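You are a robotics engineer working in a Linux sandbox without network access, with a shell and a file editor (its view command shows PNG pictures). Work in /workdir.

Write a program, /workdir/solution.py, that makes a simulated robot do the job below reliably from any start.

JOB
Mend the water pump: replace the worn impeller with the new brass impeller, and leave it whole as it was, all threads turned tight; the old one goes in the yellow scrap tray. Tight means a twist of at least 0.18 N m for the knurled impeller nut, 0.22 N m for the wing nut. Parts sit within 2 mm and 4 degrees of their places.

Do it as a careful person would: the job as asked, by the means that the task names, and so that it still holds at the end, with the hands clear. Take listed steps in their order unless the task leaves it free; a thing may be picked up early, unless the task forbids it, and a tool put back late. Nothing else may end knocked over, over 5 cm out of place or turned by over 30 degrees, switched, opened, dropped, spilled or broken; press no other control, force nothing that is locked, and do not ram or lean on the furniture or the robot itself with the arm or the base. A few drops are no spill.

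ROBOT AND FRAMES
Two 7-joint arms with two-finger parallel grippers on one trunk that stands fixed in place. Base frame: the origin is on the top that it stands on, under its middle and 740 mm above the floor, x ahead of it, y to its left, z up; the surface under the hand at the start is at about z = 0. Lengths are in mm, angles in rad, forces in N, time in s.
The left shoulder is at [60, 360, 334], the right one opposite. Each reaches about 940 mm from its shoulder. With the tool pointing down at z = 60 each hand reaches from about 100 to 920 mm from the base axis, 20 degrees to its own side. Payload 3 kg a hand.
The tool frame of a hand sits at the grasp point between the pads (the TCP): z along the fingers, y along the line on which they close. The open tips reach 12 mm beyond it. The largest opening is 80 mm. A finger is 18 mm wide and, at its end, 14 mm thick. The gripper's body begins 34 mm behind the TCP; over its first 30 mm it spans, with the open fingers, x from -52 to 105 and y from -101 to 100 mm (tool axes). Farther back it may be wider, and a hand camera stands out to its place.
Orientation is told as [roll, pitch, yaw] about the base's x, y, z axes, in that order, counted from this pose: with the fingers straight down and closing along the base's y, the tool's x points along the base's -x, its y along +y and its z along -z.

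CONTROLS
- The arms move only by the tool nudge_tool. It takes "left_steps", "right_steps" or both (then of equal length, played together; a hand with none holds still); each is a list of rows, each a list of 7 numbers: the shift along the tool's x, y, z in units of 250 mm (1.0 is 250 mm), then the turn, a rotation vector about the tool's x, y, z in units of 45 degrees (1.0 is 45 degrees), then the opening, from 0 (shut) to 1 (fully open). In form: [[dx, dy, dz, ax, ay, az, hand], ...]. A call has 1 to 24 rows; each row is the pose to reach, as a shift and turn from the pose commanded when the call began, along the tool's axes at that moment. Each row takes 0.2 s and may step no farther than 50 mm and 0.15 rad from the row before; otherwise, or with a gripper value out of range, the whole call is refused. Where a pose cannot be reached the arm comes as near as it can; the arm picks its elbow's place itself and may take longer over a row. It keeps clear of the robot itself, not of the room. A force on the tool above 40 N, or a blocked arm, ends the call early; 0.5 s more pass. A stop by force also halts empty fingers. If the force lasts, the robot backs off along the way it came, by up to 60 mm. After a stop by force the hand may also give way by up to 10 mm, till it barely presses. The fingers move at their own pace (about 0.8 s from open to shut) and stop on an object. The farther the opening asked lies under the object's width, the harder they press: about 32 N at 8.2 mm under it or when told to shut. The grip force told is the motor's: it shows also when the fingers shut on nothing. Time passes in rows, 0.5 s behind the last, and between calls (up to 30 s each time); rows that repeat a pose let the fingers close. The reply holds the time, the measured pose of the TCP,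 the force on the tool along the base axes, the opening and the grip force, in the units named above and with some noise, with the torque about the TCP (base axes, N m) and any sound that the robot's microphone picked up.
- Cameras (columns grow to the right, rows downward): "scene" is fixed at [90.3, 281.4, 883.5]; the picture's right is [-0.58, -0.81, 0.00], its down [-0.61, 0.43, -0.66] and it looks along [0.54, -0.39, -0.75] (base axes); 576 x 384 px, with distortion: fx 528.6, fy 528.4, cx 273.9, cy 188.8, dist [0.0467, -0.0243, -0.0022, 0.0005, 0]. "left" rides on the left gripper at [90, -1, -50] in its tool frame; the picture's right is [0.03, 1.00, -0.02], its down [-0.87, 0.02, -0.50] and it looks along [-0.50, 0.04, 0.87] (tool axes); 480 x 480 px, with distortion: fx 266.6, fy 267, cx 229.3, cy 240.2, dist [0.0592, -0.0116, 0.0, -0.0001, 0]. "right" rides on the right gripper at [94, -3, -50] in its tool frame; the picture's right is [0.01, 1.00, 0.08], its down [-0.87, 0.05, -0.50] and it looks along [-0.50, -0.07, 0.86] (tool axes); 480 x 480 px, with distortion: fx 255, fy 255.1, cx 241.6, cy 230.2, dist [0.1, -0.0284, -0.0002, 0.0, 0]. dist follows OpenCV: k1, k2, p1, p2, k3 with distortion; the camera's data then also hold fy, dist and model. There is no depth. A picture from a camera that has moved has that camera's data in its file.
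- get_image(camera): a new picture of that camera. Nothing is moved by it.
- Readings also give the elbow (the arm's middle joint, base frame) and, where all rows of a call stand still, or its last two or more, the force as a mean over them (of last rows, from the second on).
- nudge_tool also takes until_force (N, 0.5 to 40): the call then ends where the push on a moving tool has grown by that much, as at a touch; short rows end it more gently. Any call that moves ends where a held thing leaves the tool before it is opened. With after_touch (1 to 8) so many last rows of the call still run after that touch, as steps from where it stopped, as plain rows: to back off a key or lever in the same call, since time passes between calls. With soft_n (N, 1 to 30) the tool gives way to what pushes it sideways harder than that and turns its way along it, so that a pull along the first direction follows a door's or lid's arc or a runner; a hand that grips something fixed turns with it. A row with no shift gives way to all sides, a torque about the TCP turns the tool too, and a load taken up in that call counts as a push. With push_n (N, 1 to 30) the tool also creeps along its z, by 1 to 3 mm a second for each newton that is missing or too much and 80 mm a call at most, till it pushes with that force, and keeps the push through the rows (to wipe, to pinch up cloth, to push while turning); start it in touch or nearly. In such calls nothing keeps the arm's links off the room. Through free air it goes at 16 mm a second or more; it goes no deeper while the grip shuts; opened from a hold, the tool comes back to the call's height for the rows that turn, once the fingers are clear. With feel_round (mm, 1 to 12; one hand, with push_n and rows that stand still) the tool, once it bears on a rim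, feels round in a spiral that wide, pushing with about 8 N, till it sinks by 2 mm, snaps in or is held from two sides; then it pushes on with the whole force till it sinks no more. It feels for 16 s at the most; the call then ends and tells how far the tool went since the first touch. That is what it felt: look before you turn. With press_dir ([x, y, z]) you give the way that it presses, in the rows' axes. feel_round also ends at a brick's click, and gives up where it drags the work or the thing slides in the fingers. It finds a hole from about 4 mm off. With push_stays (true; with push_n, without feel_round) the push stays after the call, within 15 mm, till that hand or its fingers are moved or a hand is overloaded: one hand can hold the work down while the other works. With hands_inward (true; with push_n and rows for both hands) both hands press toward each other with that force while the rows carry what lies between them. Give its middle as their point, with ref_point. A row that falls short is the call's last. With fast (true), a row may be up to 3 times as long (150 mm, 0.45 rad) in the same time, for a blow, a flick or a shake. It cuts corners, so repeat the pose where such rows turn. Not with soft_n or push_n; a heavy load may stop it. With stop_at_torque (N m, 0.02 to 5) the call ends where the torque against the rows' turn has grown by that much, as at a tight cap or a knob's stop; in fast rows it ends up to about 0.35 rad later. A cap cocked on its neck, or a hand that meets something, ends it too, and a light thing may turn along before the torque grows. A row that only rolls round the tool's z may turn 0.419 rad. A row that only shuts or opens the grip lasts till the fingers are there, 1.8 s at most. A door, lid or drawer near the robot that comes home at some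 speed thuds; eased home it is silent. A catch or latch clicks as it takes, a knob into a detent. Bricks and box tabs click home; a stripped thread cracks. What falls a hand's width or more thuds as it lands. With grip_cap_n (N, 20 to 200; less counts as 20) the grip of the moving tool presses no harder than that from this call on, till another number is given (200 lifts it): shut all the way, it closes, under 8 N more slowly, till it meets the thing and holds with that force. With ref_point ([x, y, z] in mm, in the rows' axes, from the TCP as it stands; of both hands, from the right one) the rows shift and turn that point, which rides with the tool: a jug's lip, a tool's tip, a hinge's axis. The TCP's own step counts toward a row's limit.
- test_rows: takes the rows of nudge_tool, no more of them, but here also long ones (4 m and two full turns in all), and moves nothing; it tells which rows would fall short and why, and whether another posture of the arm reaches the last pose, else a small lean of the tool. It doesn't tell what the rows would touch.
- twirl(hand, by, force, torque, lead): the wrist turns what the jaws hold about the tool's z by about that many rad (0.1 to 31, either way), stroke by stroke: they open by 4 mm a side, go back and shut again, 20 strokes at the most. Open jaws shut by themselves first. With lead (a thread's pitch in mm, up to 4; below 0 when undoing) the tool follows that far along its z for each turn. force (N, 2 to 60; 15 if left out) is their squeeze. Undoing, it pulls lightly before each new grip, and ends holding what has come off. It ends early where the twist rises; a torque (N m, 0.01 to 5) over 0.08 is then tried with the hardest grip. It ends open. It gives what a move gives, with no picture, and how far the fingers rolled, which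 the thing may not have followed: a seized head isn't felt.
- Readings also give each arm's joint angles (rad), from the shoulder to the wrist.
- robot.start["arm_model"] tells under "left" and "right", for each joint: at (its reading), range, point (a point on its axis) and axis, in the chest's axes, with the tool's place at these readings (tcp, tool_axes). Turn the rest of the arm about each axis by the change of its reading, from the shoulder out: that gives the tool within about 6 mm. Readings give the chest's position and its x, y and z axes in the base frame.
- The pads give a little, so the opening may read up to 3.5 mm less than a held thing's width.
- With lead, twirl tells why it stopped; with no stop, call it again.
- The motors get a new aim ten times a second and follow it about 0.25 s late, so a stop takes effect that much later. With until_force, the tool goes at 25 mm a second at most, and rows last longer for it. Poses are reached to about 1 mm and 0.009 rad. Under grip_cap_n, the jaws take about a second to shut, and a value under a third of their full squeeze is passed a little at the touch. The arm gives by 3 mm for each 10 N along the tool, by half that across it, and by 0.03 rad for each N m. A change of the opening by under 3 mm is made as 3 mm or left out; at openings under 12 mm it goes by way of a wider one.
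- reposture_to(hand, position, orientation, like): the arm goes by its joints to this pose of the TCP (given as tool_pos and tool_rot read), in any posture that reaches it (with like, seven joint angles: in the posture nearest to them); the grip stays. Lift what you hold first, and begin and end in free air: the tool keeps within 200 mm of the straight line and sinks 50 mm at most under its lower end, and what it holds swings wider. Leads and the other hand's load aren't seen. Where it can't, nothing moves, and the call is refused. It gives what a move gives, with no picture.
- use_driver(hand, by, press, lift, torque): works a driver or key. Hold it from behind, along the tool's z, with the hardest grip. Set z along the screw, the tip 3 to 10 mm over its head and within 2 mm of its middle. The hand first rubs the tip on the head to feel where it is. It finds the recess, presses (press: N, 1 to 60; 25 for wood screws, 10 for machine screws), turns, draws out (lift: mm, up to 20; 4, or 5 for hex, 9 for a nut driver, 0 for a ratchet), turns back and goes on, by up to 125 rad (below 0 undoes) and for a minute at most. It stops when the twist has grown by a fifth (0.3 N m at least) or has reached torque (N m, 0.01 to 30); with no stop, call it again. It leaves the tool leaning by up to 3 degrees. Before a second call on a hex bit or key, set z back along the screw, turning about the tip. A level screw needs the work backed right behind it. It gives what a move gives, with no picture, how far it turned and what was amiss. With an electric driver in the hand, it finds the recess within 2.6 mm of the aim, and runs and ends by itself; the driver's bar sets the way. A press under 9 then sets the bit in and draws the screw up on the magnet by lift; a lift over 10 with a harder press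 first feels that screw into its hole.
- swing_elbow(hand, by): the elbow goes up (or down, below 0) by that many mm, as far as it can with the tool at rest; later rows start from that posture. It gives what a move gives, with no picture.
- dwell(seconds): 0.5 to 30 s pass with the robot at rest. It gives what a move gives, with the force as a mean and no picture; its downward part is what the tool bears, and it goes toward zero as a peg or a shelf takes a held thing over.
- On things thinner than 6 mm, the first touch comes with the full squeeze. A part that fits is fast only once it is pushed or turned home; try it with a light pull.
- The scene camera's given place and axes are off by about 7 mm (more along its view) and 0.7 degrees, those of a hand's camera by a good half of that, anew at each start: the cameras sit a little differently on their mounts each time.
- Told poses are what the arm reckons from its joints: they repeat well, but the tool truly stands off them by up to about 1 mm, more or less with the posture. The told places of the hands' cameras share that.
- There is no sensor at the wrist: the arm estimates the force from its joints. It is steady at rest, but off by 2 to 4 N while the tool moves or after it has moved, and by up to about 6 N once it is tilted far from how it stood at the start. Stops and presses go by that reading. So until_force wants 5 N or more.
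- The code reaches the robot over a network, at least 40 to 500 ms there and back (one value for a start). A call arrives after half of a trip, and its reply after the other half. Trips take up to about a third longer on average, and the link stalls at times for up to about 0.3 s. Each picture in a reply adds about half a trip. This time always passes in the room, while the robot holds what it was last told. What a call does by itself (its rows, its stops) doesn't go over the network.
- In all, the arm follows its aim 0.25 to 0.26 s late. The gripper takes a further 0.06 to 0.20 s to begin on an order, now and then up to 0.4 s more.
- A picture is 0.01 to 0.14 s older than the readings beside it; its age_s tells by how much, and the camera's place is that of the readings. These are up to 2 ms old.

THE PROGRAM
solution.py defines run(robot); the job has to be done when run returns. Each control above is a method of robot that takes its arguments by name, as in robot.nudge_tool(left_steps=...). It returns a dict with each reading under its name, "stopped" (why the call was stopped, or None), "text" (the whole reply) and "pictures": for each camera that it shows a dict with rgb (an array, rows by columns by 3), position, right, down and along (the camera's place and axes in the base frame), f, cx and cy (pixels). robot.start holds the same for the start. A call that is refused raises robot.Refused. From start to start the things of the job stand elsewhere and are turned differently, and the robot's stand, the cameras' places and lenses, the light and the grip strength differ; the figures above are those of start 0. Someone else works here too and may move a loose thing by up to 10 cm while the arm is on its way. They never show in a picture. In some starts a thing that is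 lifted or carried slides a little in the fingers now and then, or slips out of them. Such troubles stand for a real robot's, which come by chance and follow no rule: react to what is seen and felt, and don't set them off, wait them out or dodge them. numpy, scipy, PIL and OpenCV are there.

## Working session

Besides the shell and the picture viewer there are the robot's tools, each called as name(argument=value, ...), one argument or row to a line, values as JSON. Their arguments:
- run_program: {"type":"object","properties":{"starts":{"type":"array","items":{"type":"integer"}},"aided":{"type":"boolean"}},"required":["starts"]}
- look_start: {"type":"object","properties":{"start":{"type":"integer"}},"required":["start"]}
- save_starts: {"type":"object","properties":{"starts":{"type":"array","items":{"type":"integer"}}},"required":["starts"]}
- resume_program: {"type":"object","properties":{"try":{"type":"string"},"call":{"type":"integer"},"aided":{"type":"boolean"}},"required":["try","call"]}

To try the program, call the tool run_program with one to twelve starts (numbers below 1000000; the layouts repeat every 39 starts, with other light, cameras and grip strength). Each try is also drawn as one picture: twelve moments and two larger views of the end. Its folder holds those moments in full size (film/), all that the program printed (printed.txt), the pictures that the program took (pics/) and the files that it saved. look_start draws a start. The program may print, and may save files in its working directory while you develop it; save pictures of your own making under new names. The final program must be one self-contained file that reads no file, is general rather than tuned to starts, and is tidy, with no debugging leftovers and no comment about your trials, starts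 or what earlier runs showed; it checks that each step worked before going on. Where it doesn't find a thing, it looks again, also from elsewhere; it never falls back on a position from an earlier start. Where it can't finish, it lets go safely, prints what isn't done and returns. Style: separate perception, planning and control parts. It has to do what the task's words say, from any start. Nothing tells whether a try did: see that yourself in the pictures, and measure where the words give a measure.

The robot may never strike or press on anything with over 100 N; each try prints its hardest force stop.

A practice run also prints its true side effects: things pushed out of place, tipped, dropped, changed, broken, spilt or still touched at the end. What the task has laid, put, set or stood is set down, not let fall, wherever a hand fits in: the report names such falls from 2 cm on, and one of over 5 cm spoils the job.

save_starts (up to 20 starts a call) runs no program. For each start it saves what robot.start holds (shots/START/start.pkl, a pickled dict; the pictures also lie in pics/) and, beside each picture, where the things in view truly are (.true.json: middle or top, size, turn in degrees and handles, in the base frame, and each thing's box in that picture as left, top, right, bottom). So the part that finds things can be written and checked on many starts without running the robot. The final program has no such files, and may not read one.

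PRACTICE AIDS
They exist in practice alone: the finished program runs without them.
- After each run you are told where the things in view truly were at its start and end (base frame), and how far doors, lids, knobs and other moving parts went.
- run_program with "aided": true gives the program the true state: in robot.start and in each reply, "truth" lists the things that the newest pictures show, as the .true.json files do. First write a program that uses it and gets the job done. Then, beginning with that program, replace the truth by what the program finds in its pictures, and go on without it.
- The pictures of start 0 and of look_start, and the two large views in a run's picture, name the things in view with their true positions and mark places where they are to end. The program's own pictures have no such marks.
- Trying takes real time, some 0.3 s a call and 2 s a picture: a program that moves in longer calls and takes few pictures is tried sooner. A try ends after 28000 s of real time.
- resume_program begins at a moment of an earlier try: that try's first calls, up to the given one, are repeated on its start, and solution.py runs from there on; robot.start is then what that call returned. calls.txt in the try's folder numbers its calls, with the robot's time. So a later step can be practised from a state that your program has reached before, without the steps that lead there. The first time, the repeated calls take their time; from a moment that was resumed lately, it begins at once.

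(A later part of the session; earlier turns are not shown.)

```bash
cd /workdir; cat src/c_vision.py src/d_scene.py
```

```text
# --------------------------------------------------------------------------------------
# Perception: pictures and edges
# --------------------------------------------------------------------------------------

def blurred(image, sigma):
    return cv2.GaussianBlur(np.asarray(image, np.float32), (0, 0), sigma)


def nearest(image, pixels):
    rows = np.clip(pixels[..., 1] + 0.5, 0, image.shape[0] - 1).astype(int)
    columns = np.clip(pixels[..., 0] + 0.5, 0, image.shape[1] - 1).astype(int)
    return image[rows, columns]


def sampled(image, pixels):
    return cv2.remap(image, pixels.astype(np.float32), None, cv2.INTER_LINEAR)


class View:
    """A picture freed of lens distortion, with the camera that took it."""

    def __init__(self, picture):
        rgb = np.asarray(picture["rgb"], np.uint8)
        fx, fy, cx, cy = picture["f"], picture.get("fy", picture["f"]), picture["cx"], picture["cy"]
        self.focal, self.middle = np.array([fx, fy]), np.array([cx, cy])
        self.told_position = np.array(picture["position"], float)
        self.told_axes = np.array([picture[name] for name in ("right", "down", "along")])
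        self.position, self.axes = self.told_position, self.told_axes
        lens = np.array([[fx, 0, cx], [0, fy, cy], [0, 0, 1]])
        bend = np.array(picture.get("dist", np.zeros(5)), float)
        maps = cv2.initUndistortRectifyMap(lens, bend, None, lens, rgb.shape[1::-1], cv2.CV_32FC1)
        rgb = cv2.remap(rgb, *maps, cv2.INTER_CUBIC, borderMode=cv2.BORDER_REPLICATE)
        inside = cv2.remap(np.ones(rgb.shape[:2], np.uint8), *maps, cv2.INTER_NEAREST)
        self.valid = cv2.erode(inside, np.ones((5, 5)), borderValue=0)
        self.tone = np.log(rgb.astype(np.float32) + 25)
        smooth = blurred(self.tone, 0.8)
        gx, gy = (cv2.Sobel(smooth, cv2.CV_32F, k, 1 - k, scale=0.125) for k in (1, 0))
        xx, yy, xy = (gx * gx).sum(2), (gy * gy).sum(2), (gx * gy).sum(2)
        self.grain = np.dstack([xx - yy, 2 * xy]) / (xx + yy + 0.06 ** 2)[..., None]

    def correct(self, mount):
        """Apply the camera's mounting error: a shift and a turn in its own axes."""
        self.position = self.told_position + mount[:3] @ self.told_axes
        self.axes = turn(mount[3:]) @ self.told_axes

    def project(self, points):
        local = (points - self.position) @ self.axes.T
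        return local[..., :2] / np.maximum(local[..., 2:], 1) * self.focal + self.middle

    def shows(self, points):
        return nearest(self.valid, self.project(points)) > 0

    def covered_by(self, corners):
        """Mask of the pixels that a convex body takes up."""
        hull = cv2.convexHull(np.clip(self.project(corners), -1e4, 1e4).round().astype(np.int32))
        return cv2.fillConvexPoly(np.zeros_like(self.valid), hull, 1) > 0

    def hide_fingers(self, pose, width):
        for side in (-1, 1):
            corners = [(x, side * (width / 2 + y), z) for x in (-11, 11)
                       for y, z in ((-1, 13), (17, 13), (-1, -25), (34, -25))]
            self.valid[self.covered_by(pose[:3] + corners @ hand_axes(pose).T)] = 0

    def edges_of(self, outline, shifts=0.0):
        """Pixels, picture normals and visibility of an outline's points."""
        points = outline[:, 0] + shifts
        pixels = self.project(points)
        along = self.project(points + 0.1 * outline[:, 1]) - pixels
        along /= np.hypot(along[..., :1], along[..., 1:]) + 1e-9
        first, second = (np.einsum("...k,...k", self.position - points, outline[:, k]) > 0
                         for k in (2, 3))
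        visible = (first != second) & (nearest(self.valid, pixels) > 0)
        return pixels, along[..., ::-1] * [-1, 1], visible


def edge_scores(views, outlines, positions, slack=0.0):
    """How well the pictures' edges run along each outline at each position, from -1 to 1."""
    total, count = np.zeros((2, len(outlines), len(positions)))
    for view in views:
        distance = np.linalg.norm(positions.mean(0) - view.position)
        grain = blurred(view.grain, 0.5 + 0.4 * slack * view.focal[0] / distance)
        for k, outline in enumerate(outlines):
            for first in range(0, len(positions), 500):
                batch = slice(first, first + 500)
                pixels, normals, visible = view.edges_of(outline, positions[batch, None])
                seen, nx, ny = nearest(grain, pixels), normals[..., 0], normals[..., 1]
                agreement = seen[..., 0] * (nx * nx - ny * ny) + seen[..., 1] * 2 * nx * ny
                total[k, batch] += (agreement * visible).sum(1)
                count[k, batch] += visible.sum(1)
    return total / np.maximum(count, np.maximum(0.6 * count.max(1, keepdims=True), 15))


def nearby_edges(view, outline, reach):
    """For each outline point the best edge within reach pixels: place, normal and weight."""
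    pixels, normals, visible = view.edges_of(outline)
    steps = np.arange(-reach - 1.5, reach + 1.6, 0.5)
    path = pixels[:, None] + steps[None, :, None] * normals[:, None]
    aside = (normals[:, ::-1] * [1, -1])[:, None]
    tone = sum(sampled(view.tone, path + k * aside) for k in (-1, 0, 1)) / 3
    slope = np.linalg.norm(tone[:, 4:] + tone[:, 3:-1] - tone[:, 1:-3] - tone[:, :-4], axis=2) / 3
    before, peak, after, steps = slope[:, :-2], slope[:, 1:-1], slope[:, 2:], steps[3:-3]
    merit = (peak >= before) * (peak > after) * peak * np.exp(-1.4 * (steps / reach) ** 2)
    best = np.arange(len(merit)), merit.argmax(1)
    before, peak, after = before[best], peak[best], after[best]
    between = 0.25 * (before - after) / np.minimum(before - 2 * peak + after, -1e-6)
    offset = steps[best[1]] + np.clip(between, -0.25, 0.25)
    weight = visible * (merit[best] > 0) * peak ** 2 / (peak ** 2 + 0.04 ** 2)
    return pixels + offset[:, None] * normals, normals, weight


def fit_edges(views, build, guess, spread, reaches):
    """Adjust the parameters of build(parameters) until its outline lies on the edges."""
    guess, spread = np.array(guess, float), np.array(spread, float)
    values = guess.copy()

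    def misses(parameters, edges):
        points = build(parameters)[:, 0]
        return np.concatenate([((view.project(points) - pixels) * normals).sum(1)
                               for view, (pixels, normals, _) in zip(views, edges)])

    for reach in reaches:
        outline = build(values)
        edges = [nearby_edges(view, outline, reach) for view in views]
        strength = np.concatenate([weight for _, _, weight in edges])
        miss = misses(values, edges)
        slopes = np.array([misses(values + d, edges) - miss for d in np.diag(spread / 1e3)]).T * 1e3
        step = np.zeros(len(values))
        for _ in range(4):
            weighted = slopes.T * strength / (1 + (4 * (miss + slopes @ step) / reach) ** 2)
            step = -np.linalg.solve(weighted @ slopes + np.eye(len(values)),
                                    weighted @ miss + (values - guess) / spread)
        values = values + step * spread
    return values


def peaks(scores, positions, spacing, count):
    """Indices of the best scores whose positions keep a distance from each other."""
    scores, chosen = scores.copy(), []
    while len(chosen) < count and np.isfinite(scores.max()):
        chosen.append(int(scores.argmax()))
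        scores[np.linalg.norm(positions - positions[chosen[-1]], axis=1) < spacing] = -np.inf
    return chosen


# --------------------------------------------------------------------------------------
# Perception: the pump, the bench and the loose things
# --------------------------------------------------------------------------------------

@dataclass
class Pump:
    """The pump's foot on the bench. Its studs lie along its x, its outlet toward its -y."""
    position: np.ndarray
    yaw: float
    scale: float

    def at(self, x, y, z):
        return self.position + yawed(self.yaw) @ (x, y, z) * self.scale

    def cover_outline(self, outline):
        return placed(outline, self.at(0, 0, COVER.seat), yawed(self.yaw), self.scale)


@dataclass(eq=False)
class Part:
    name: str
    kind: Kind
    scale: float
    seat: np.ndarray
    position: np.ndarray
    axes: np.ndarray

    @property
    def yaw(self):
        return yaw_of(self.axes[:, 0])

    @property
    def rise(self):
        return self.position[2] - self.seat[2]

    @property
    def on_pump(self):
        return apart(self.position, self.seat) < 4 and self.rise > -4

    def outline(self):
        return placed(self.kind.outline, self.position, self.axes, self.scale)


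@dataclass
class Tray:
    position: np.ndarray
    yaw: float
    side: float

    def holds(self, points):
        local = (points - self.position) @ yawed(self.yaw)
        return np.abs(local[..., :2]).max(-1) < self.side / 2


def tealness(view, points):
    tone = nearest(blurred(view.tone, 1.2), view.project(points))
    return tone[..., 1] - tone[..., 0]


def pump_candidates(views, count):
    """Places where the pictures show an upright teal body of the pump's size, best first."""
    places = grid((300, 0, 0), 750, 10)
    feet = places.reshape(-1, 3)
    body = [45 * heading(k * PI / 6) + z * UP for k in range(12) for z in (125, 150)]
    body += [(-35, y, z) for y in (-30, 0, 30) for z in (50, 90)]
    beside = [(0, y, z) for y in (-85, 85) for z in (50, 100, 150)]
    beside += [r * heading(a) + z * UP for a in (-1, -0.35, 0.35, 1) for r, z in ((90, 160), (-90, 20))]
    votes = np.zeros(len(feet))
    for view in views:
        away = (feet - view.position) * [1, 1, 0] / (apart(feet, view.position)[:, None] + 1e-6)
        frames = np.stack([away, np.cross(UP, away), 0 * away + UP], 1)
        levels = []
        for pattern, rank in ((body, 6), (beside, 8)):
            points = feet[:, None] + np.array(pattern) @ frames
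            shown = view.shows(points)
            level = np.sort(np.where(shown, tealness(view, points), np.inf), 1)[:, rank]
            levels.append(np.where(shown.mean(1) > 0.7, level, np.nan))
        votes += np.clip(np.nan_to_num(levels[0] - levels[1]), -0.05, 0.35)
    votes = blurred(votes.reshape(places.shape[:2]), 1).ravel()
    return feet[peaks(votes, feet, 120, count)]


def stud_outline(rises=(0.5, 0.5)):
    """Wing nut hubs and stud ends, in the cover's frame."""
    end = ring(2.85, STUD_TOP - COVER.seat, 10, (TOP, WALL))
    return np.concatenate([
        placed(outline, (x, 0, z), np.eye(3)) for x, rise in zip((-STUD_OFFSET, STUD_OFFSET), rises)
        for outline, z in ((end, 0), (WING_HUB, WING_NUT.seat - COVER.seat + rise))])


def stud_yaw(views, pump):
    outline = np.concatenate([stud_outline(), COVER_EARS])
    yaws = np.arange(0, PI, 0.02)
    outlines = [placed(outline, 0, yawed(yaw), pump.scale) for yaw in yaws]
    return yaws[edge_scores(views, outlines, pump.at(0, 0, COVER.seat)[None], 2).argmax()]


def sight_pump(view, spot):
    """The pump near a spot, roughly, from one picture; None if it is not there."""
    best = (-1, None)
    for scale in np.arange(0.92, 1.22, 0.04):
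        feet = grid(spot + COVER.seat * scale * UP, 75, 3).reshape(-1, 3)
        scores = edge_scores([view], [placed(COVER_RINGS, 0, np.eye(3), scale)], feet, 4)
        best = max(best, (scores.max(), (*feet[scores.argmax(), :2], 0, scale)))
    *position, scale = fit_edges([view], lambda v: Pump(v[:3], 0, v[3]).cover_outline(COVER_RINGS),
                                 best[1], (5, 5, 6, 0.05), (6, 5, 4, 3, 2))
    pump = Pump(np.array(position), 0, scale)
    pump.yaw = stud_yaw([view], pump)
    return pump if match([view], pump.cover_outline(COVER_RINGS)) > 0.2 else None


def measure_pump(views, pump, mount):
    """Fit the pump and the camera's mounting error to pictures from all round it."""
    def build(values):
        for view in views:
            view.correct(values[:6])
        studs = [stud_outline(values[11:])] if len(values) > 11 else []
        return Pump(values[6:9], *values[9:11]).cover_outline(np.concatenate([COVER_RINGS, *studs]))

    spread = [5, 5, 9, 0.01, 0.01, 0.01, 8, 8, 8, 0.03, 0.05]
    values = fit_edges(views, build, [*mount, *pump.position, pump.yaw, pump.scale], spread,
                       (20, 16, 12, 10, 8, 6, 4, 3))
    values[9] = stud_yaw(views, Pump(values[6:9], *values[9:11]))
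    values = fit_edges(views, build, [*values, 0.5, 0.5], spread + [2, 2], (4, 3, 3, 2, 2, 1.5, 1.5))
    if match(views, build(values)) < 0.2:
        raise Setback("the pictures of the pump do not agree")
    either_way = [Pump(values[6:9], values[9] + half, values[10]) for half in (0, PI)]
    return max(either_way, key=lambda way: outlet_shown(views, way)), values[:6]


def outlet_shown(views, pump):
    pipe = np.array([pump.at(-18, -y, 128) for y in range(70, 110, 5)])
    return np.median(np.concatenate([tealness(view, pipe)[view.shows(pipe)] for view in views]))


def morphed(mask, operation, cells):
    disc = cv2.getStructuringElement(cv2.MORPH_ELLIPSE, (int(cells) | 1,) * 2)
    return cv2.morphologyEx(mask.astype(np.uint8), operation, disc)


class Bench:
    """Map of the bench: bare wood is where its grain agrees between the pictures."""
    CELL = 2.5

    def __init__(self, views, pump):
        self.z = pump.position[2]
        self.places = grid(pump.position, 600, self.CELL)
        body = [pump.at(*(80 * heading(k * PI / 6) + z * UP)) for k in range(12) for z in (0, 165)]
        tones, shown = [], []
        for view in views:
            pixels = view.project(self.places)
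            tones.append(sampled(blurred(view.tone, 0.7), pixels))
            shown.append(nearest((view.valid > 0) & ~view.covered_by(np.array(body)), pixels))
        tones, shown = np.array(tones), np.array(shown)
        self.wood = self.commonest(tones[shown & (apart(self.places, pump.position) < 190)])
        shade = (tones - self.wood).mean(-1)
        tint = np.linalg.norm(tones - self.wood - shade[..., None], axis=-1)
        wooden = shown & (np.abs(shade) < 0.4) & (tint < 0.14)
        self.top = (self.agreement(shade, wooden) > 0.45) & wooden.any(0)
        gaps = self.depths(~self.top | (wooden.sum(0) < 0.5 * shown.sum(0)))
        self.covered = self.places[(gaps > 25) & (gaps < 60) & (blurred(self.top, 30) > 0.3)]
        self.add_top(apart(self.places, pump.position) < 115 * pump.scale)

    @staticmethod
    def commonest(tones):
        tones = tones[::len(tones) // 600 + 1]
        alike = np.linalg.norm(tones[:, None] - tones, axis=2) < 0.2
        return tones[alike[alike.sum(1).argmax()]].mean(0)

    @staticmethod
    def agreement(shades, masks):
        grains = []
        masks = [morphed(mask, cv2.MORPH_ERODE, 3) for mask in masks]
        for shade, mask in zip(shades, masks):
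            grain = (shade - blurred(shade * mask, 3) / (blurred(mask, 3) + 1e-3)) * mask
            grains.append(grain / np.sqrt(blurred(grain ** 2, 4) / (blurred(mask, 4) + 1e-3) + 1e-5))
        power = sum(grain ** 2 for grain in grains)
        others = np.maximum(np.sum(masks, 0, dtype=int) - 1, 0)
        return blurred(sum(grains) ** 2 - power, 5) / (blurred(power * others, 5) + 0.5)

    def add_top(self, cells):
        """Count the cells under a known thing as part of the top."""
        top = morphed(self.top | cells, cv2.MORPH_CLOSE, 25 / self.CELL)
        labels = cv2.connectedComponents(morphed(top, cv2.MORPH_OPEN, 30 / self.CELL))[1]
        self.top = labels == labels[len(labels) // 2, len(labels) // 2]

    def depths(self, mask):
        return cv2.distanceTransform(mask.astype(np.uint8), cv2.DIST_L2, 5) * self.CELL

    def room(self, points):
        """Distance from the points to where the known top ends."""
        return nearest(self.depths(self.top), (points - self.places[0, 0])[..., :2] / self.CELL)

    def standing_things(self):
        """Upright cylinders (x, y, radius, top) for whatever hides a piece of the top."""
        corners = cv2.boxPoints(cv2.minAreaRect(cv2.findNonZero(morphed(self.top, cv2.MORPH_OPEN, 30))))
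        whole = cv2.fillConvexPoly(np.zeros(self.top.shape, np.uint8), corners.astype(np.int32), 1)
        hidden = morphed((whole > 0) & ~self.top, cv2.MORPH_OPEN, 45 / self.CELL)
        depths = (self.depths(~self.top) * hidden)[::4, ::4]
        rim = (depths > 0) & (depths < 70)
        return np.c_[self.places[::4, ::4][rim][:, :2], np.full(rim.sum(), 3), self.z + 3.5 * depths[rim]]


def find_tray(views, bench):
    """The yellow square on the bench, or None."""
    floor = bench.places[::2, ::2] + 10 * UP
    total, count = np.zeros((2, *floor.shape[:2]))
    for view in views:
        tone, shown = sampled(view.tone, view.project(floor)) - bench.wood, view.shows(floor)
        total += np.clip(tone[..., :2].min(2) - tone[..., 2], 0, 0.6) * shown
        count += shown
    yellow = (blurred(total, 7) / (blurred(count, 7) + 0.15 * len(views))).ravel()
    rims = floor.reshape(-1, 3) + (TRAY_RIM - 10) * UP
    found = [(*fit_tray(views, rims[k]), yellow[k]) for k in peaks(yellow, rims, 150, 2)]
    score, tray, _ = max(found, key=lambda entry: entry[0] * entry[2])
    return tray if score > 0.55 else None


def fit_tray(views, centre):
    square = repeated(4, line((0.5, -0.38, 0), (0.5, 0.38, 0), 8))

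    def build(values):
        return placed(square, (*values[:2], centre[2]), yawed(values[2]), values[3])

    places = grid(centre, 24, 4).reshape(-1, 3)
    shapes = [(yaw, side) for yaw in np.arange(0, PI / 2, 0.08) for side in range(135, 170, 8)]
    scores = edge_scores(views, [placed(square, 0, yawed(yaw), side) for yaw, side in shapes], places, 4)
    shape, place = np.unravel_index(scores.argmax(), scores.shape)
    x, y, yaw, side = values = fit_edges(views, build, [*places[place, :2], *shapes[shape]],
                                         (4, 4, 0.1, 8), (5, 3, 2))
    return match(views, build(values)), Tray(np.array([x, y, centre[2] - TRAY_RIM]), yaw, side)


def match(views, outline):
    """How well a placed outline lies on the pictures' edges."""
    centre = outline[:, 0].mean(0)
    return edge_scores(views, [placed(outline, -centre, np.eye(3))], centre[None])[0, 0]


def search_part(views, part, feet, step, count):
    """The likeliest poses of a part, turned any way about the upright, among the given places."""
    period = part.kind.period
    turns = max(1, round(period * part.kind.radius / (1.2 * step)))
    stances = [yawed(period * (k - turns // 2) / turns) @ part.axes for k in range(turns)]
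    outlines = [placed(part.kind.outline, 0, axes, part.scale) for axes in stances]
    scores = edge_scores(views, outlines, feet, step)
    return [replace(part, position=feet[k], axes=stances[scores[:, k].argmax()])
            for k in peaks(scores.max(0), feet, 1.2 * step, count)]


def refine_part(views, part, spread):
    """Fit a part's place, within the spread along x, y and z, and its yaw."""
    def moved(values):
        return replace(part, position=values[:3], axes=yawed(values[3]) @ part.axes)

    spread = [*spread, 0.1 if part.kind.period else 1e-4]
    part = moved(fit_edges(views, lambda values: moved(values).outline(), [*part.position, 0],
                           spread, (4, 3, 2, 2, 1.5)))
    return match(views, part.outline()), part


def locate_part(views, part, feet, step, spread, count=1):
    guesses = search_part(views, part, feet, step, count)
    return max((refine_part(views, guess, spread) for guess in guesses), key=lambda pair: pair[0])


def locate_on_seat(views, part):
    highest = (part.kind.entry - part.kind.seat) * part.scale
    feet = part.seat + np.arange(-1, highest, 1.0)[:, None] * UP
    return locate_part(views, part, feet, 1.0, (0.5, 0.5, 2), 2)


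def locate_on_bench(views, part, centre, reach, tray):
    step = np.clip(part.kind.radius / 10, 2, 4)
    feet = grid(centre, reach, step).reshape(-1, 3)
    feet[tray.holds(feet), 2] += TRAY_FLOOR
    return locate_part(views, part, feet, step, (3, 3, 0.3), 5 + int(reach // 10))


def locate_in_hand(view, part):
    feet = part.position - np.arange(-3, 14, 0.6)[:, None] * UP
    return locate_part([view], part, feet, 0.6, (1, 0.5, 2), 3)
```

```bash
cd /workdir; cat src/e_planning.py src/f_control.py
```

```text
# --------------------------------------------------------------------------------------
# Planning
# --------------------------------------------------------------------------------------

TIP_LENGTH = 12.0
CAMERA_AHEAD, CAMERA_BEHIND = 90.0, 50.0

# The hand as level discs: tool x, y, z of the lower face, and radius.
HAND_DISCS = np.array([(0, y, -34, 26) for y in (-77, -52, -26, 0, 26, 52, 77)]
                      + [(x, 0, -36, 28) for x in (-26, 30, 60, 88)] + [(0, 0, -70, 50)])


class Reach:
    """What one arm can reach."""
    LONGEST = 713.0
    WRIST_BEHIND, WRIST_ASIDE = 207.0, 88.0
    ROLL = 2.35

    def __init__(self, start, side):
        chest, axes = np.array(start["chest position"]), np.array(start["chest axes"])
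        model = start["arm_model"][side]
        self.rest, self.hinges = np.array(model["at"]), model["axis"] @ axes
        self.pivots = chest + model["point"] @ axes
        self.tool = chest + model["tcp"] @ axes, (model["tool_axes"] @ axes).T
        self.shoulder = self.pivots[1]
        self.handedness = np.sign(self.hinges[0, 2])
        self.roll_middle = -self.handedness * np.mean(model["range"][6])

    def tool_at(self, joints):
        position, axes = self.tool
        turns = turn(self.hinges * (joints - self.rest)[:, None])
        for pivot, rotation in zip(self.pivots[::-1], turns[::-1]):
            position, axes = pivot + rotation @ (position - pivot), rotation @ axes
        return position, axes

    def posture(self, pose):
        """Joint angles for a pose that have the elbow straight up, between shoulder and wrist."""
        def miss(joints):
            position, axes = self.tool_at(joints)
            return np.r_[(position - pose[:3]) / 200, (axes - hand_axes(pose)).ravel(), joints[2]]

        swing, roll = self.handedness * np.array([self.bearing(pose), self.bearing(pose) - pose[5]])
        return least_squares(miss, [swing, 0.3, 0, 1.8, 0, 1.0, roll], max_nfev=30).x

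    def bearing(self, position):
        return yaw_of(position[:3] - self.shoulder)

    def middle_yaw(self, position):
        return self.bearing(position) + self.roll_middle

    def shortfall(self, pose):
        back = -hand_axes(pose)[:, 2]
        wrist = pose[:3] + self.WRIST_BEHIND * back - self.shoulder
        across = np.linalg.norm(np.cross(wrist, back))
        return math.hypot(wrist @ back, across - self.WRIST_ASIDE) - self.LONGEST

    def leaned(self, pose):
        """The pose, with the fingers tipped outward as far as it takes to reach it."""
        pose = np.array(pose, float)
        for _ in range(60):
            if self.shortfall(pose) <= 0:
                break
            pose[3:5] += 0.01 * heading(self.bearing(pose) - PI / 2)[:2]
        return pose

    def yaws(self, position, yaw, period):
        """All yaws that the wrist can take there and that differ from yaw by whole periods."""
        middle = self.middle_yaw(position)
        lowest = middle - self.ROLL
        return np.arange(lowest + (yaw - lowest) % period, middle + self.ROLL, period)

    def viewpoint(self, target, height, yaw, slant, tilt=0.0):
        """Pose that has the camera at a height over the target, which it sees at a slant."""
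        pose = np.array([0, 0, 0, *tilt * heading(yaw + PI / 2)[:2], yaw])
        camera = target + height * (UP + math.tan(slant) * heading(yaw + PI))
        pose[:3] = camera - hand_axes(pose) @ (CAMERA_AHEAD, 0, -CAMERA_BEHIND)
        return self.leaned(pose)


@dataclass
class Hold:
    """How a part sits in the hand: its foot and axes in the tool's frame."""
    position: np.ndarray
    axes: np.ndarray

    @classmethod
    def of(cls, part, pose):
        axes = hand_axes(pose)
        return cls((part.position - pose[:3]) @ axes, axes.T @ part.axes)

    def hand_for(self, position, axes, yaw_near):
        tool = axes @ self.axes.T
        return hand_pose(position - tool @ self.position, tool, yaw_near)

    def part_at(self, part, pose):
        axes = hand_axes(pose)
        return replace(part, position=pose[:3] + axes @ self.position, axes=axes @ self.axes)


@dataclass
class Goal:
    """Where a part's foot is to go, and the yaws that it may have there."""
    position: np.ndarray
    yaws: np.ndarray


ANY_YAW = np.arange(24) * PI / 12


class Planner:
    """Chooses places and hand poses that keep clear of all that is known on the bench."""

    def __init__(self, reach, pump, bench, tray, parts):
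        self.reach, self.pump, self.bench, self.tray, self.parts = reach, pump, bench, tray, parts
        self.standing = bench.standing_things()

    def pump_discs(self):
        discs = [(0, 0, 58, 150), (0, 0, 24, PUMP_TOP), (-18, -75, 15, 143), (-18, -100, 20, 146)]
        discs += [(x, 0, 13, 166) for x in (-STUD_OFFSET, STUD_OFFSET)]
        discs += [(x, y, 24, 14) for x in (-56, -19, 19, 56) for y in (-56, -19, 19, 56)]
        return [(*self.pump.at(x, y, 0)[:2], radius * self.pump.scale, self.pump.at(x, y, top)[2])
                for x, y, radius, top in discs]

    @staticmethod
    def part_discs(part):
        return [(*(part.position + part.axes[:, 0] * x * part.scale)[:2], radius * part.scale,
                 part.position[2] + height * part.scale) for x, radius, height in part.kind.discs]

    def tray_discs(self):
        walls = repeated(4, line((0.49, -0.49, 0), (0.49, 0.49, 0), 14))
        points = placed(walls, self.tray.position, yawed(self.tray.yaw), self.tray.side)[:, 0]
        return [(x, y, 4, z + TRAY_RIM + 3) for x, y, z in points]

    def obstacles(self, but):
        loose = [disc for part in self.parts if part is not but for disc in self.part_discs(part)]
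        return np.concatenate([self.pump_discs() + self.tray_discs() + loose, self.standing])

    def clearance(self, pose, opening, obstacles):
        """Smallest gap between the hand, coming down to the pose, and the obstacles."""
        fingers = [(0, side * (opening / 2 + y), z, radius)
                   for side in (-1, 1) for y, z, radius in ((7, TIP_LENGTH, 11), (16, -8, 16))]
        discs = np.concatenate([HAND_DISCS, fingers])
        axes = hand_axes(pose)
        centres, radii = pose[:3] + discs[:, :3] @ axes.T, discs[:, 3]
        wrist = pose[:3] - 150 * axes[:, 2] - Reach.WRIST_ASIDE * heading(self.reach.bearing(pose))
        centres, radii = np.vstack([centres, wrist]), np.append(radii, 70)
        beside = apart(centres[:, None], obstacles) - radii[:, None] - obstacles[:, 2]
        above = (centres[:, 2] - radii * np.linalg.norm(pose[3:5]))[:, None] - obstacles[:, 3]
        return np.maximum(beside, above).min()

    def strain(self, pose, opening, obstacles):
        """Cost of a pose; from 1000 on it is out of the question."""
        roll = abs(pose[5] - self.reach.middle_yaw(pose))
        if roll > Reach.ROLL + 0.1 or self.reach.shortfall(changed(pose, rise=20)) > 0:
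            return np.inf
        cost = roll ** 2 + 60 * np.linalg.norm(pose[3:5])
        if pose[2] < self.bench.z + 100:
            if self.reach.shortfall(pose) > 0:
                return np.inf
            gap = self.clearance(pose, opening, obstacles[apart(obstacles, pose) < 260])
            cost += 0.2 * max(0, 25 - gap) ** 2 + 1000 * (gap < 0)
        return cost

    def placing(self, part, hold, goal):
        """Cost and hand pose for putting a held part at its goal."""
        obstacles = self.obstacles(part) if goal.position[2] < self.bench.z + 50 else None
        middle = self.reach.middle_yaw(goal.position)
        poses = [hold.hand_for(goal.position, yawed(yaw), middle) for yaw in goal.yaws]
        costs = [self.strain(pose, opening_for(part), obstacles) for pose in poses]
        return min(costs), poses[int(np.argmin(costs))]

    def grasp(self, part, goal):
        """Hand pose for taking a part so that it can be put at its goal."""
        obstacles, options = self.obstacles(part), []
        for yaw in self.reach.yaws(part.position, part.yaw, PI / 12):
            askew = abs(wrap(yaw - part.yaw, PI))
            if part.kind is WING_NUT and askew > 0.55:
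                continue
            for pitch in np.arange(-8, 9) * 0.04:
                height = part.kind.tips * part.scale + TIP_LENGTH + 6 * abs(pitch)
                pose = np.array([*part.position + height * UP, *pitch * heading(yaw - PI / 2)[:2], yaw])
                cost = self.strain(pose, opening_for(part), obstacles)
                options.append((cost + {WING_NUT: 40, COVER: 10}.get(part.kind, 0) * askew, pose))
        best_cost, best = 1000, None
        for cost, pose in sorted(options, key=lambda option: option[0]):
            if cost < best_cost:
                cost += self.placing(part, Hold.of(part, pose), goal)[0]
            if cost < best_cost:
                best_cost, best = cost, pose
        if best is None:
            raise Setback(f"the hand cannot get at the {part.name}")
        return best

    def free_spot(self, part, reserved=()):
        """A place on the bench with room round it, near the pump and within easy reach."""
        spots = grid(self.pump.position, 500, 10).reshape(-1, 3)
        spots = spots[(self.bench.room(spots) > 20) & ~self.tray.holds(spots)]
        things = np.array([*self.obstacles(part), *reserved])
        gaps, edges = [], []
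        for x, radius, _ in part.kind.discs:
            centres = spots + heading(self.pump.yaw) * x * part.scale
            gaps.append((apart(centres[:, None], things) - things[:, 2]).min(1) - radius * part.scale)
            edges.append(self.bench.room(centres) - radius * part.scale)
        gap, edge = np.min(gaps, 0), np.min(edges, 0)
        tall = things[things[:, 3] > self.bench.z + 45]
        elbow_room = (apart(spots[:, None], tall) - tall[:, 2]).min(1)
        stretch = apart(spots, self.reach.shoulder)
        lacks = [(35 - gap) / 3, (70 - edge) / 8, (125 - elbow_room) / 10,
                 (stretch - 720) / 10, (330 - stretch) / 10]
        cost = sum(np.maximum(lack, 0) ** 2 for lack in lacks) + apart(spots, self.pump.position) / 50
        cost[(gap < 5) | (edge < 10) | (stretch > 785) | (stretch < 200)] = np.inf
        if not np.isfinite(cost).any():
            raise GiveUp(f"there is no room on the bench for the {part.name}")
        return spots[cost.argmin()]

    def parking(self, part):
        if part.kind is COVER:
            return Goal(self.free_spot(part), np.array([part.yaw + wrap(self.pump.yaw - part.yaw, PI)]))
        reserved = [disc for cover in self.parts if cover.kind is COVER and cover.on_pump
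                    for disc in self.part_discs(replace(cover, position=self.free_spot(cover)))]
        return Goal(self.free_spot(part, reserved), ANY_YAW)

    def scrapping(self, _part):
        return Goal(self.tray.position + TRAY_FLOOR * UP, ANY_YAW)

    def seating(self, part):
        if part.kind.thread:
            return Goal(part.seat + part.kind.thread * part.scale * UP, ANY_YAW)
        period = 2 * PI if part.kind is COVER else part.kind.period
        return Goal(part.seat, self.pump.yaw + np.arange(0, 2 * PI - 0.01, period))


def opening_for(part):
    return part.kind.width * part.scale + 15


# --------------------------------------------------------------------------------------
# Control: one arm
# --------------------------------------------------------------------------------------

WIDEST = 80.0


def stations(start, end, stride=45.0, swing=0.4):
    """Poses from start to end, in steps that a row may take."""
    span = end - start
    shift, lean, roll = np.linalg.norm(span[:3]), np.linalg.norm(span[3:5]), abs(span[5])
    count = max(shift / stride, (lean + roll) / min(swing, 0.14))
    if lean < 1e-9:
        count = min(count, max(shift / min(stride, 0.8), roll / swing))
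    count = max(1, math.ceil(count))
    return [start + span * (k + 1) / count for k in range(count)]


class Arm:
    """Moves one hand by absolute poses, and keeps its last readings."""

    def __init__(self, robot, side):
        self.robot, self.side, self.reply = robot, side, robot.start
        self.reach = Reach(robot.start, side)
        self.mount = np.zeros(6)
        self.aim = self.pose
        self.opening = self.width
        self.first_bearing = self.reach.bearing(self.aim)

    def reading(self, name):
        return np.array(self.reply[f"{self.side}_{name}"], float)

    @property
    def pose(self):
        position = self.reading("tool_pos")
        axes = Rotation.from_euler("xyz", self.reading("tool_rot")).as_matrix() @ FINGERS_DOWN
        return hand_pose(position, axes, self.reach.middle_yaw(position))

    @property
    def width(self):
        return float(self.reading("width"))

    def play(self, poses, **options):
        """Run through the poses; False if the arm was stopped on the way."""
        for first in range(0, len(poses), 24):
            batch, axes = poses[first:first + 24], hand_axes(self.aim)
            rows = [np.r_[(pose[:3] - self.aim[:3]) @ axes / 250,
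                          Rotation.from_matrix(axes.T @ hand_axes(pose)).as_rotvec() / (PI / 4),
                          np.clip(self.opening / WIDEST, 0, 1)].tolist() for pose in batch]
            self.reply = self.robot.nudge_tool(**{f"{self.side}_steps": rows}, **options)
            fell_short = "push_n" in options or "out of reach" in self.reply["text"]
            self.aim = self.pose if fell_short or self.reply["stopped"] else batch[-1]
            if self.stopped():
                return False
        return True

    def stopped(self):
        if "left the tool" in str(self.reply["stopped"]):
            raise Setback("it slipped out of the fingers")
        return bool(self.reply["stopped"])

    def go(self, *poses, stride=45.0, swing=0.4, **options):
        path = [self.aim]
        for pose in poses:
            path += stations(path[-1], pose, stride, swing)
        return self.play(path[1:], **options)

    def insist(self, *poses, **options):
        if not self.go(*poses, **options):
            raise Setback("the arm was stopped on its way")

    def grip(self, opening):
        self.opening = opening
        self.play([self.aim])

    def swing_to(self, pose):
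        """Move by the joints, so that the elbow stays up and away from the walls."""
        orientation = Rotation.from_matrix(hand_axes(pose) @ FINGERS_DOWN).as_euler("xyz")
        self.reply = self.robot.reposture_to(
            hand=self.side, position=pose[:3].tolist(), orientation=orientation.tolist(),
            like=self.reach.posture(pose).tolist())
        self.aim = self.pose if self.reply["stopped"] else pose
        if self.stopped():
            raise Setback("the arm was stopped on its way")

    def travel(self, pose, level, free_down_to=np.inf):
        """Up to a safe level, across, and down again while feeling for obstacles."""
        start, end = (self.reach.leaned(changed(p, z=max(p[2], level))) for p in (self.aim, pose))
        if start[2] > self.aim[2] + 2 or self.opening > self.width + 3:
            self.insist(start)
        if np.linalg.norm(end[:3] - start[:3]) > 25:
            self.swing_to(end)
        else:
            self.insist(end)
        if max(pose[2], free_down_to) < level - 30:
            self.insist(self.reach.leaned(changed(pose, z=max(pose[2], free_down_to))), stride=20)
        if pose[2] < self.aim[2]:
            self.insist(pose, stride=20, until_force=14)

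    def settle(self, pose):
        """Come down to a pose in stages, each making up for the error of the one before."""
        for height in (8, 4, 0):
            self.insist(changed(pose, rise=height), stride=5, until_force=10)
            if height:
                self.aim = self.aim + 0.7 * (self.pose - self.aim)

    def lower(self, pose):
        """Go down gently to a touch or a little past the pose; return the height left over it."""
        self.go(changed(pose, rise=-4), stride=1.5, until_force=7)
        return self.pose[2] - pose[2]

    def feel_in(self):
        """Feel round for the hole and push the held part down into it."""
        down = (-UP @ hand_axes(self.aim)).tolist()
        self.play([self.aim] * 3, push_n=8, feel_round=4, press_dir=down)

    def unload_twist(self, opening):
        """Open the fingers and return the clockwise twist that they were giving."""
        loaded = self.reading("moment")[2]
        self.grip(opening)
        return loaded - self.reading("moment")[2]

    def look(self):
        view = View(self.robot.get_image(camera=self.side)["pictures"][self.side])
        view.correct(self.mount)
        view.hide_fingers(self.pose, self.width)
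        return view

    def fold_away(self):
        position = self.reach.shoulder + 260 * heading(self.first_bearing) + 245 * UP
        self.swing_to(upright_pose(position, self.first_bearing))
```

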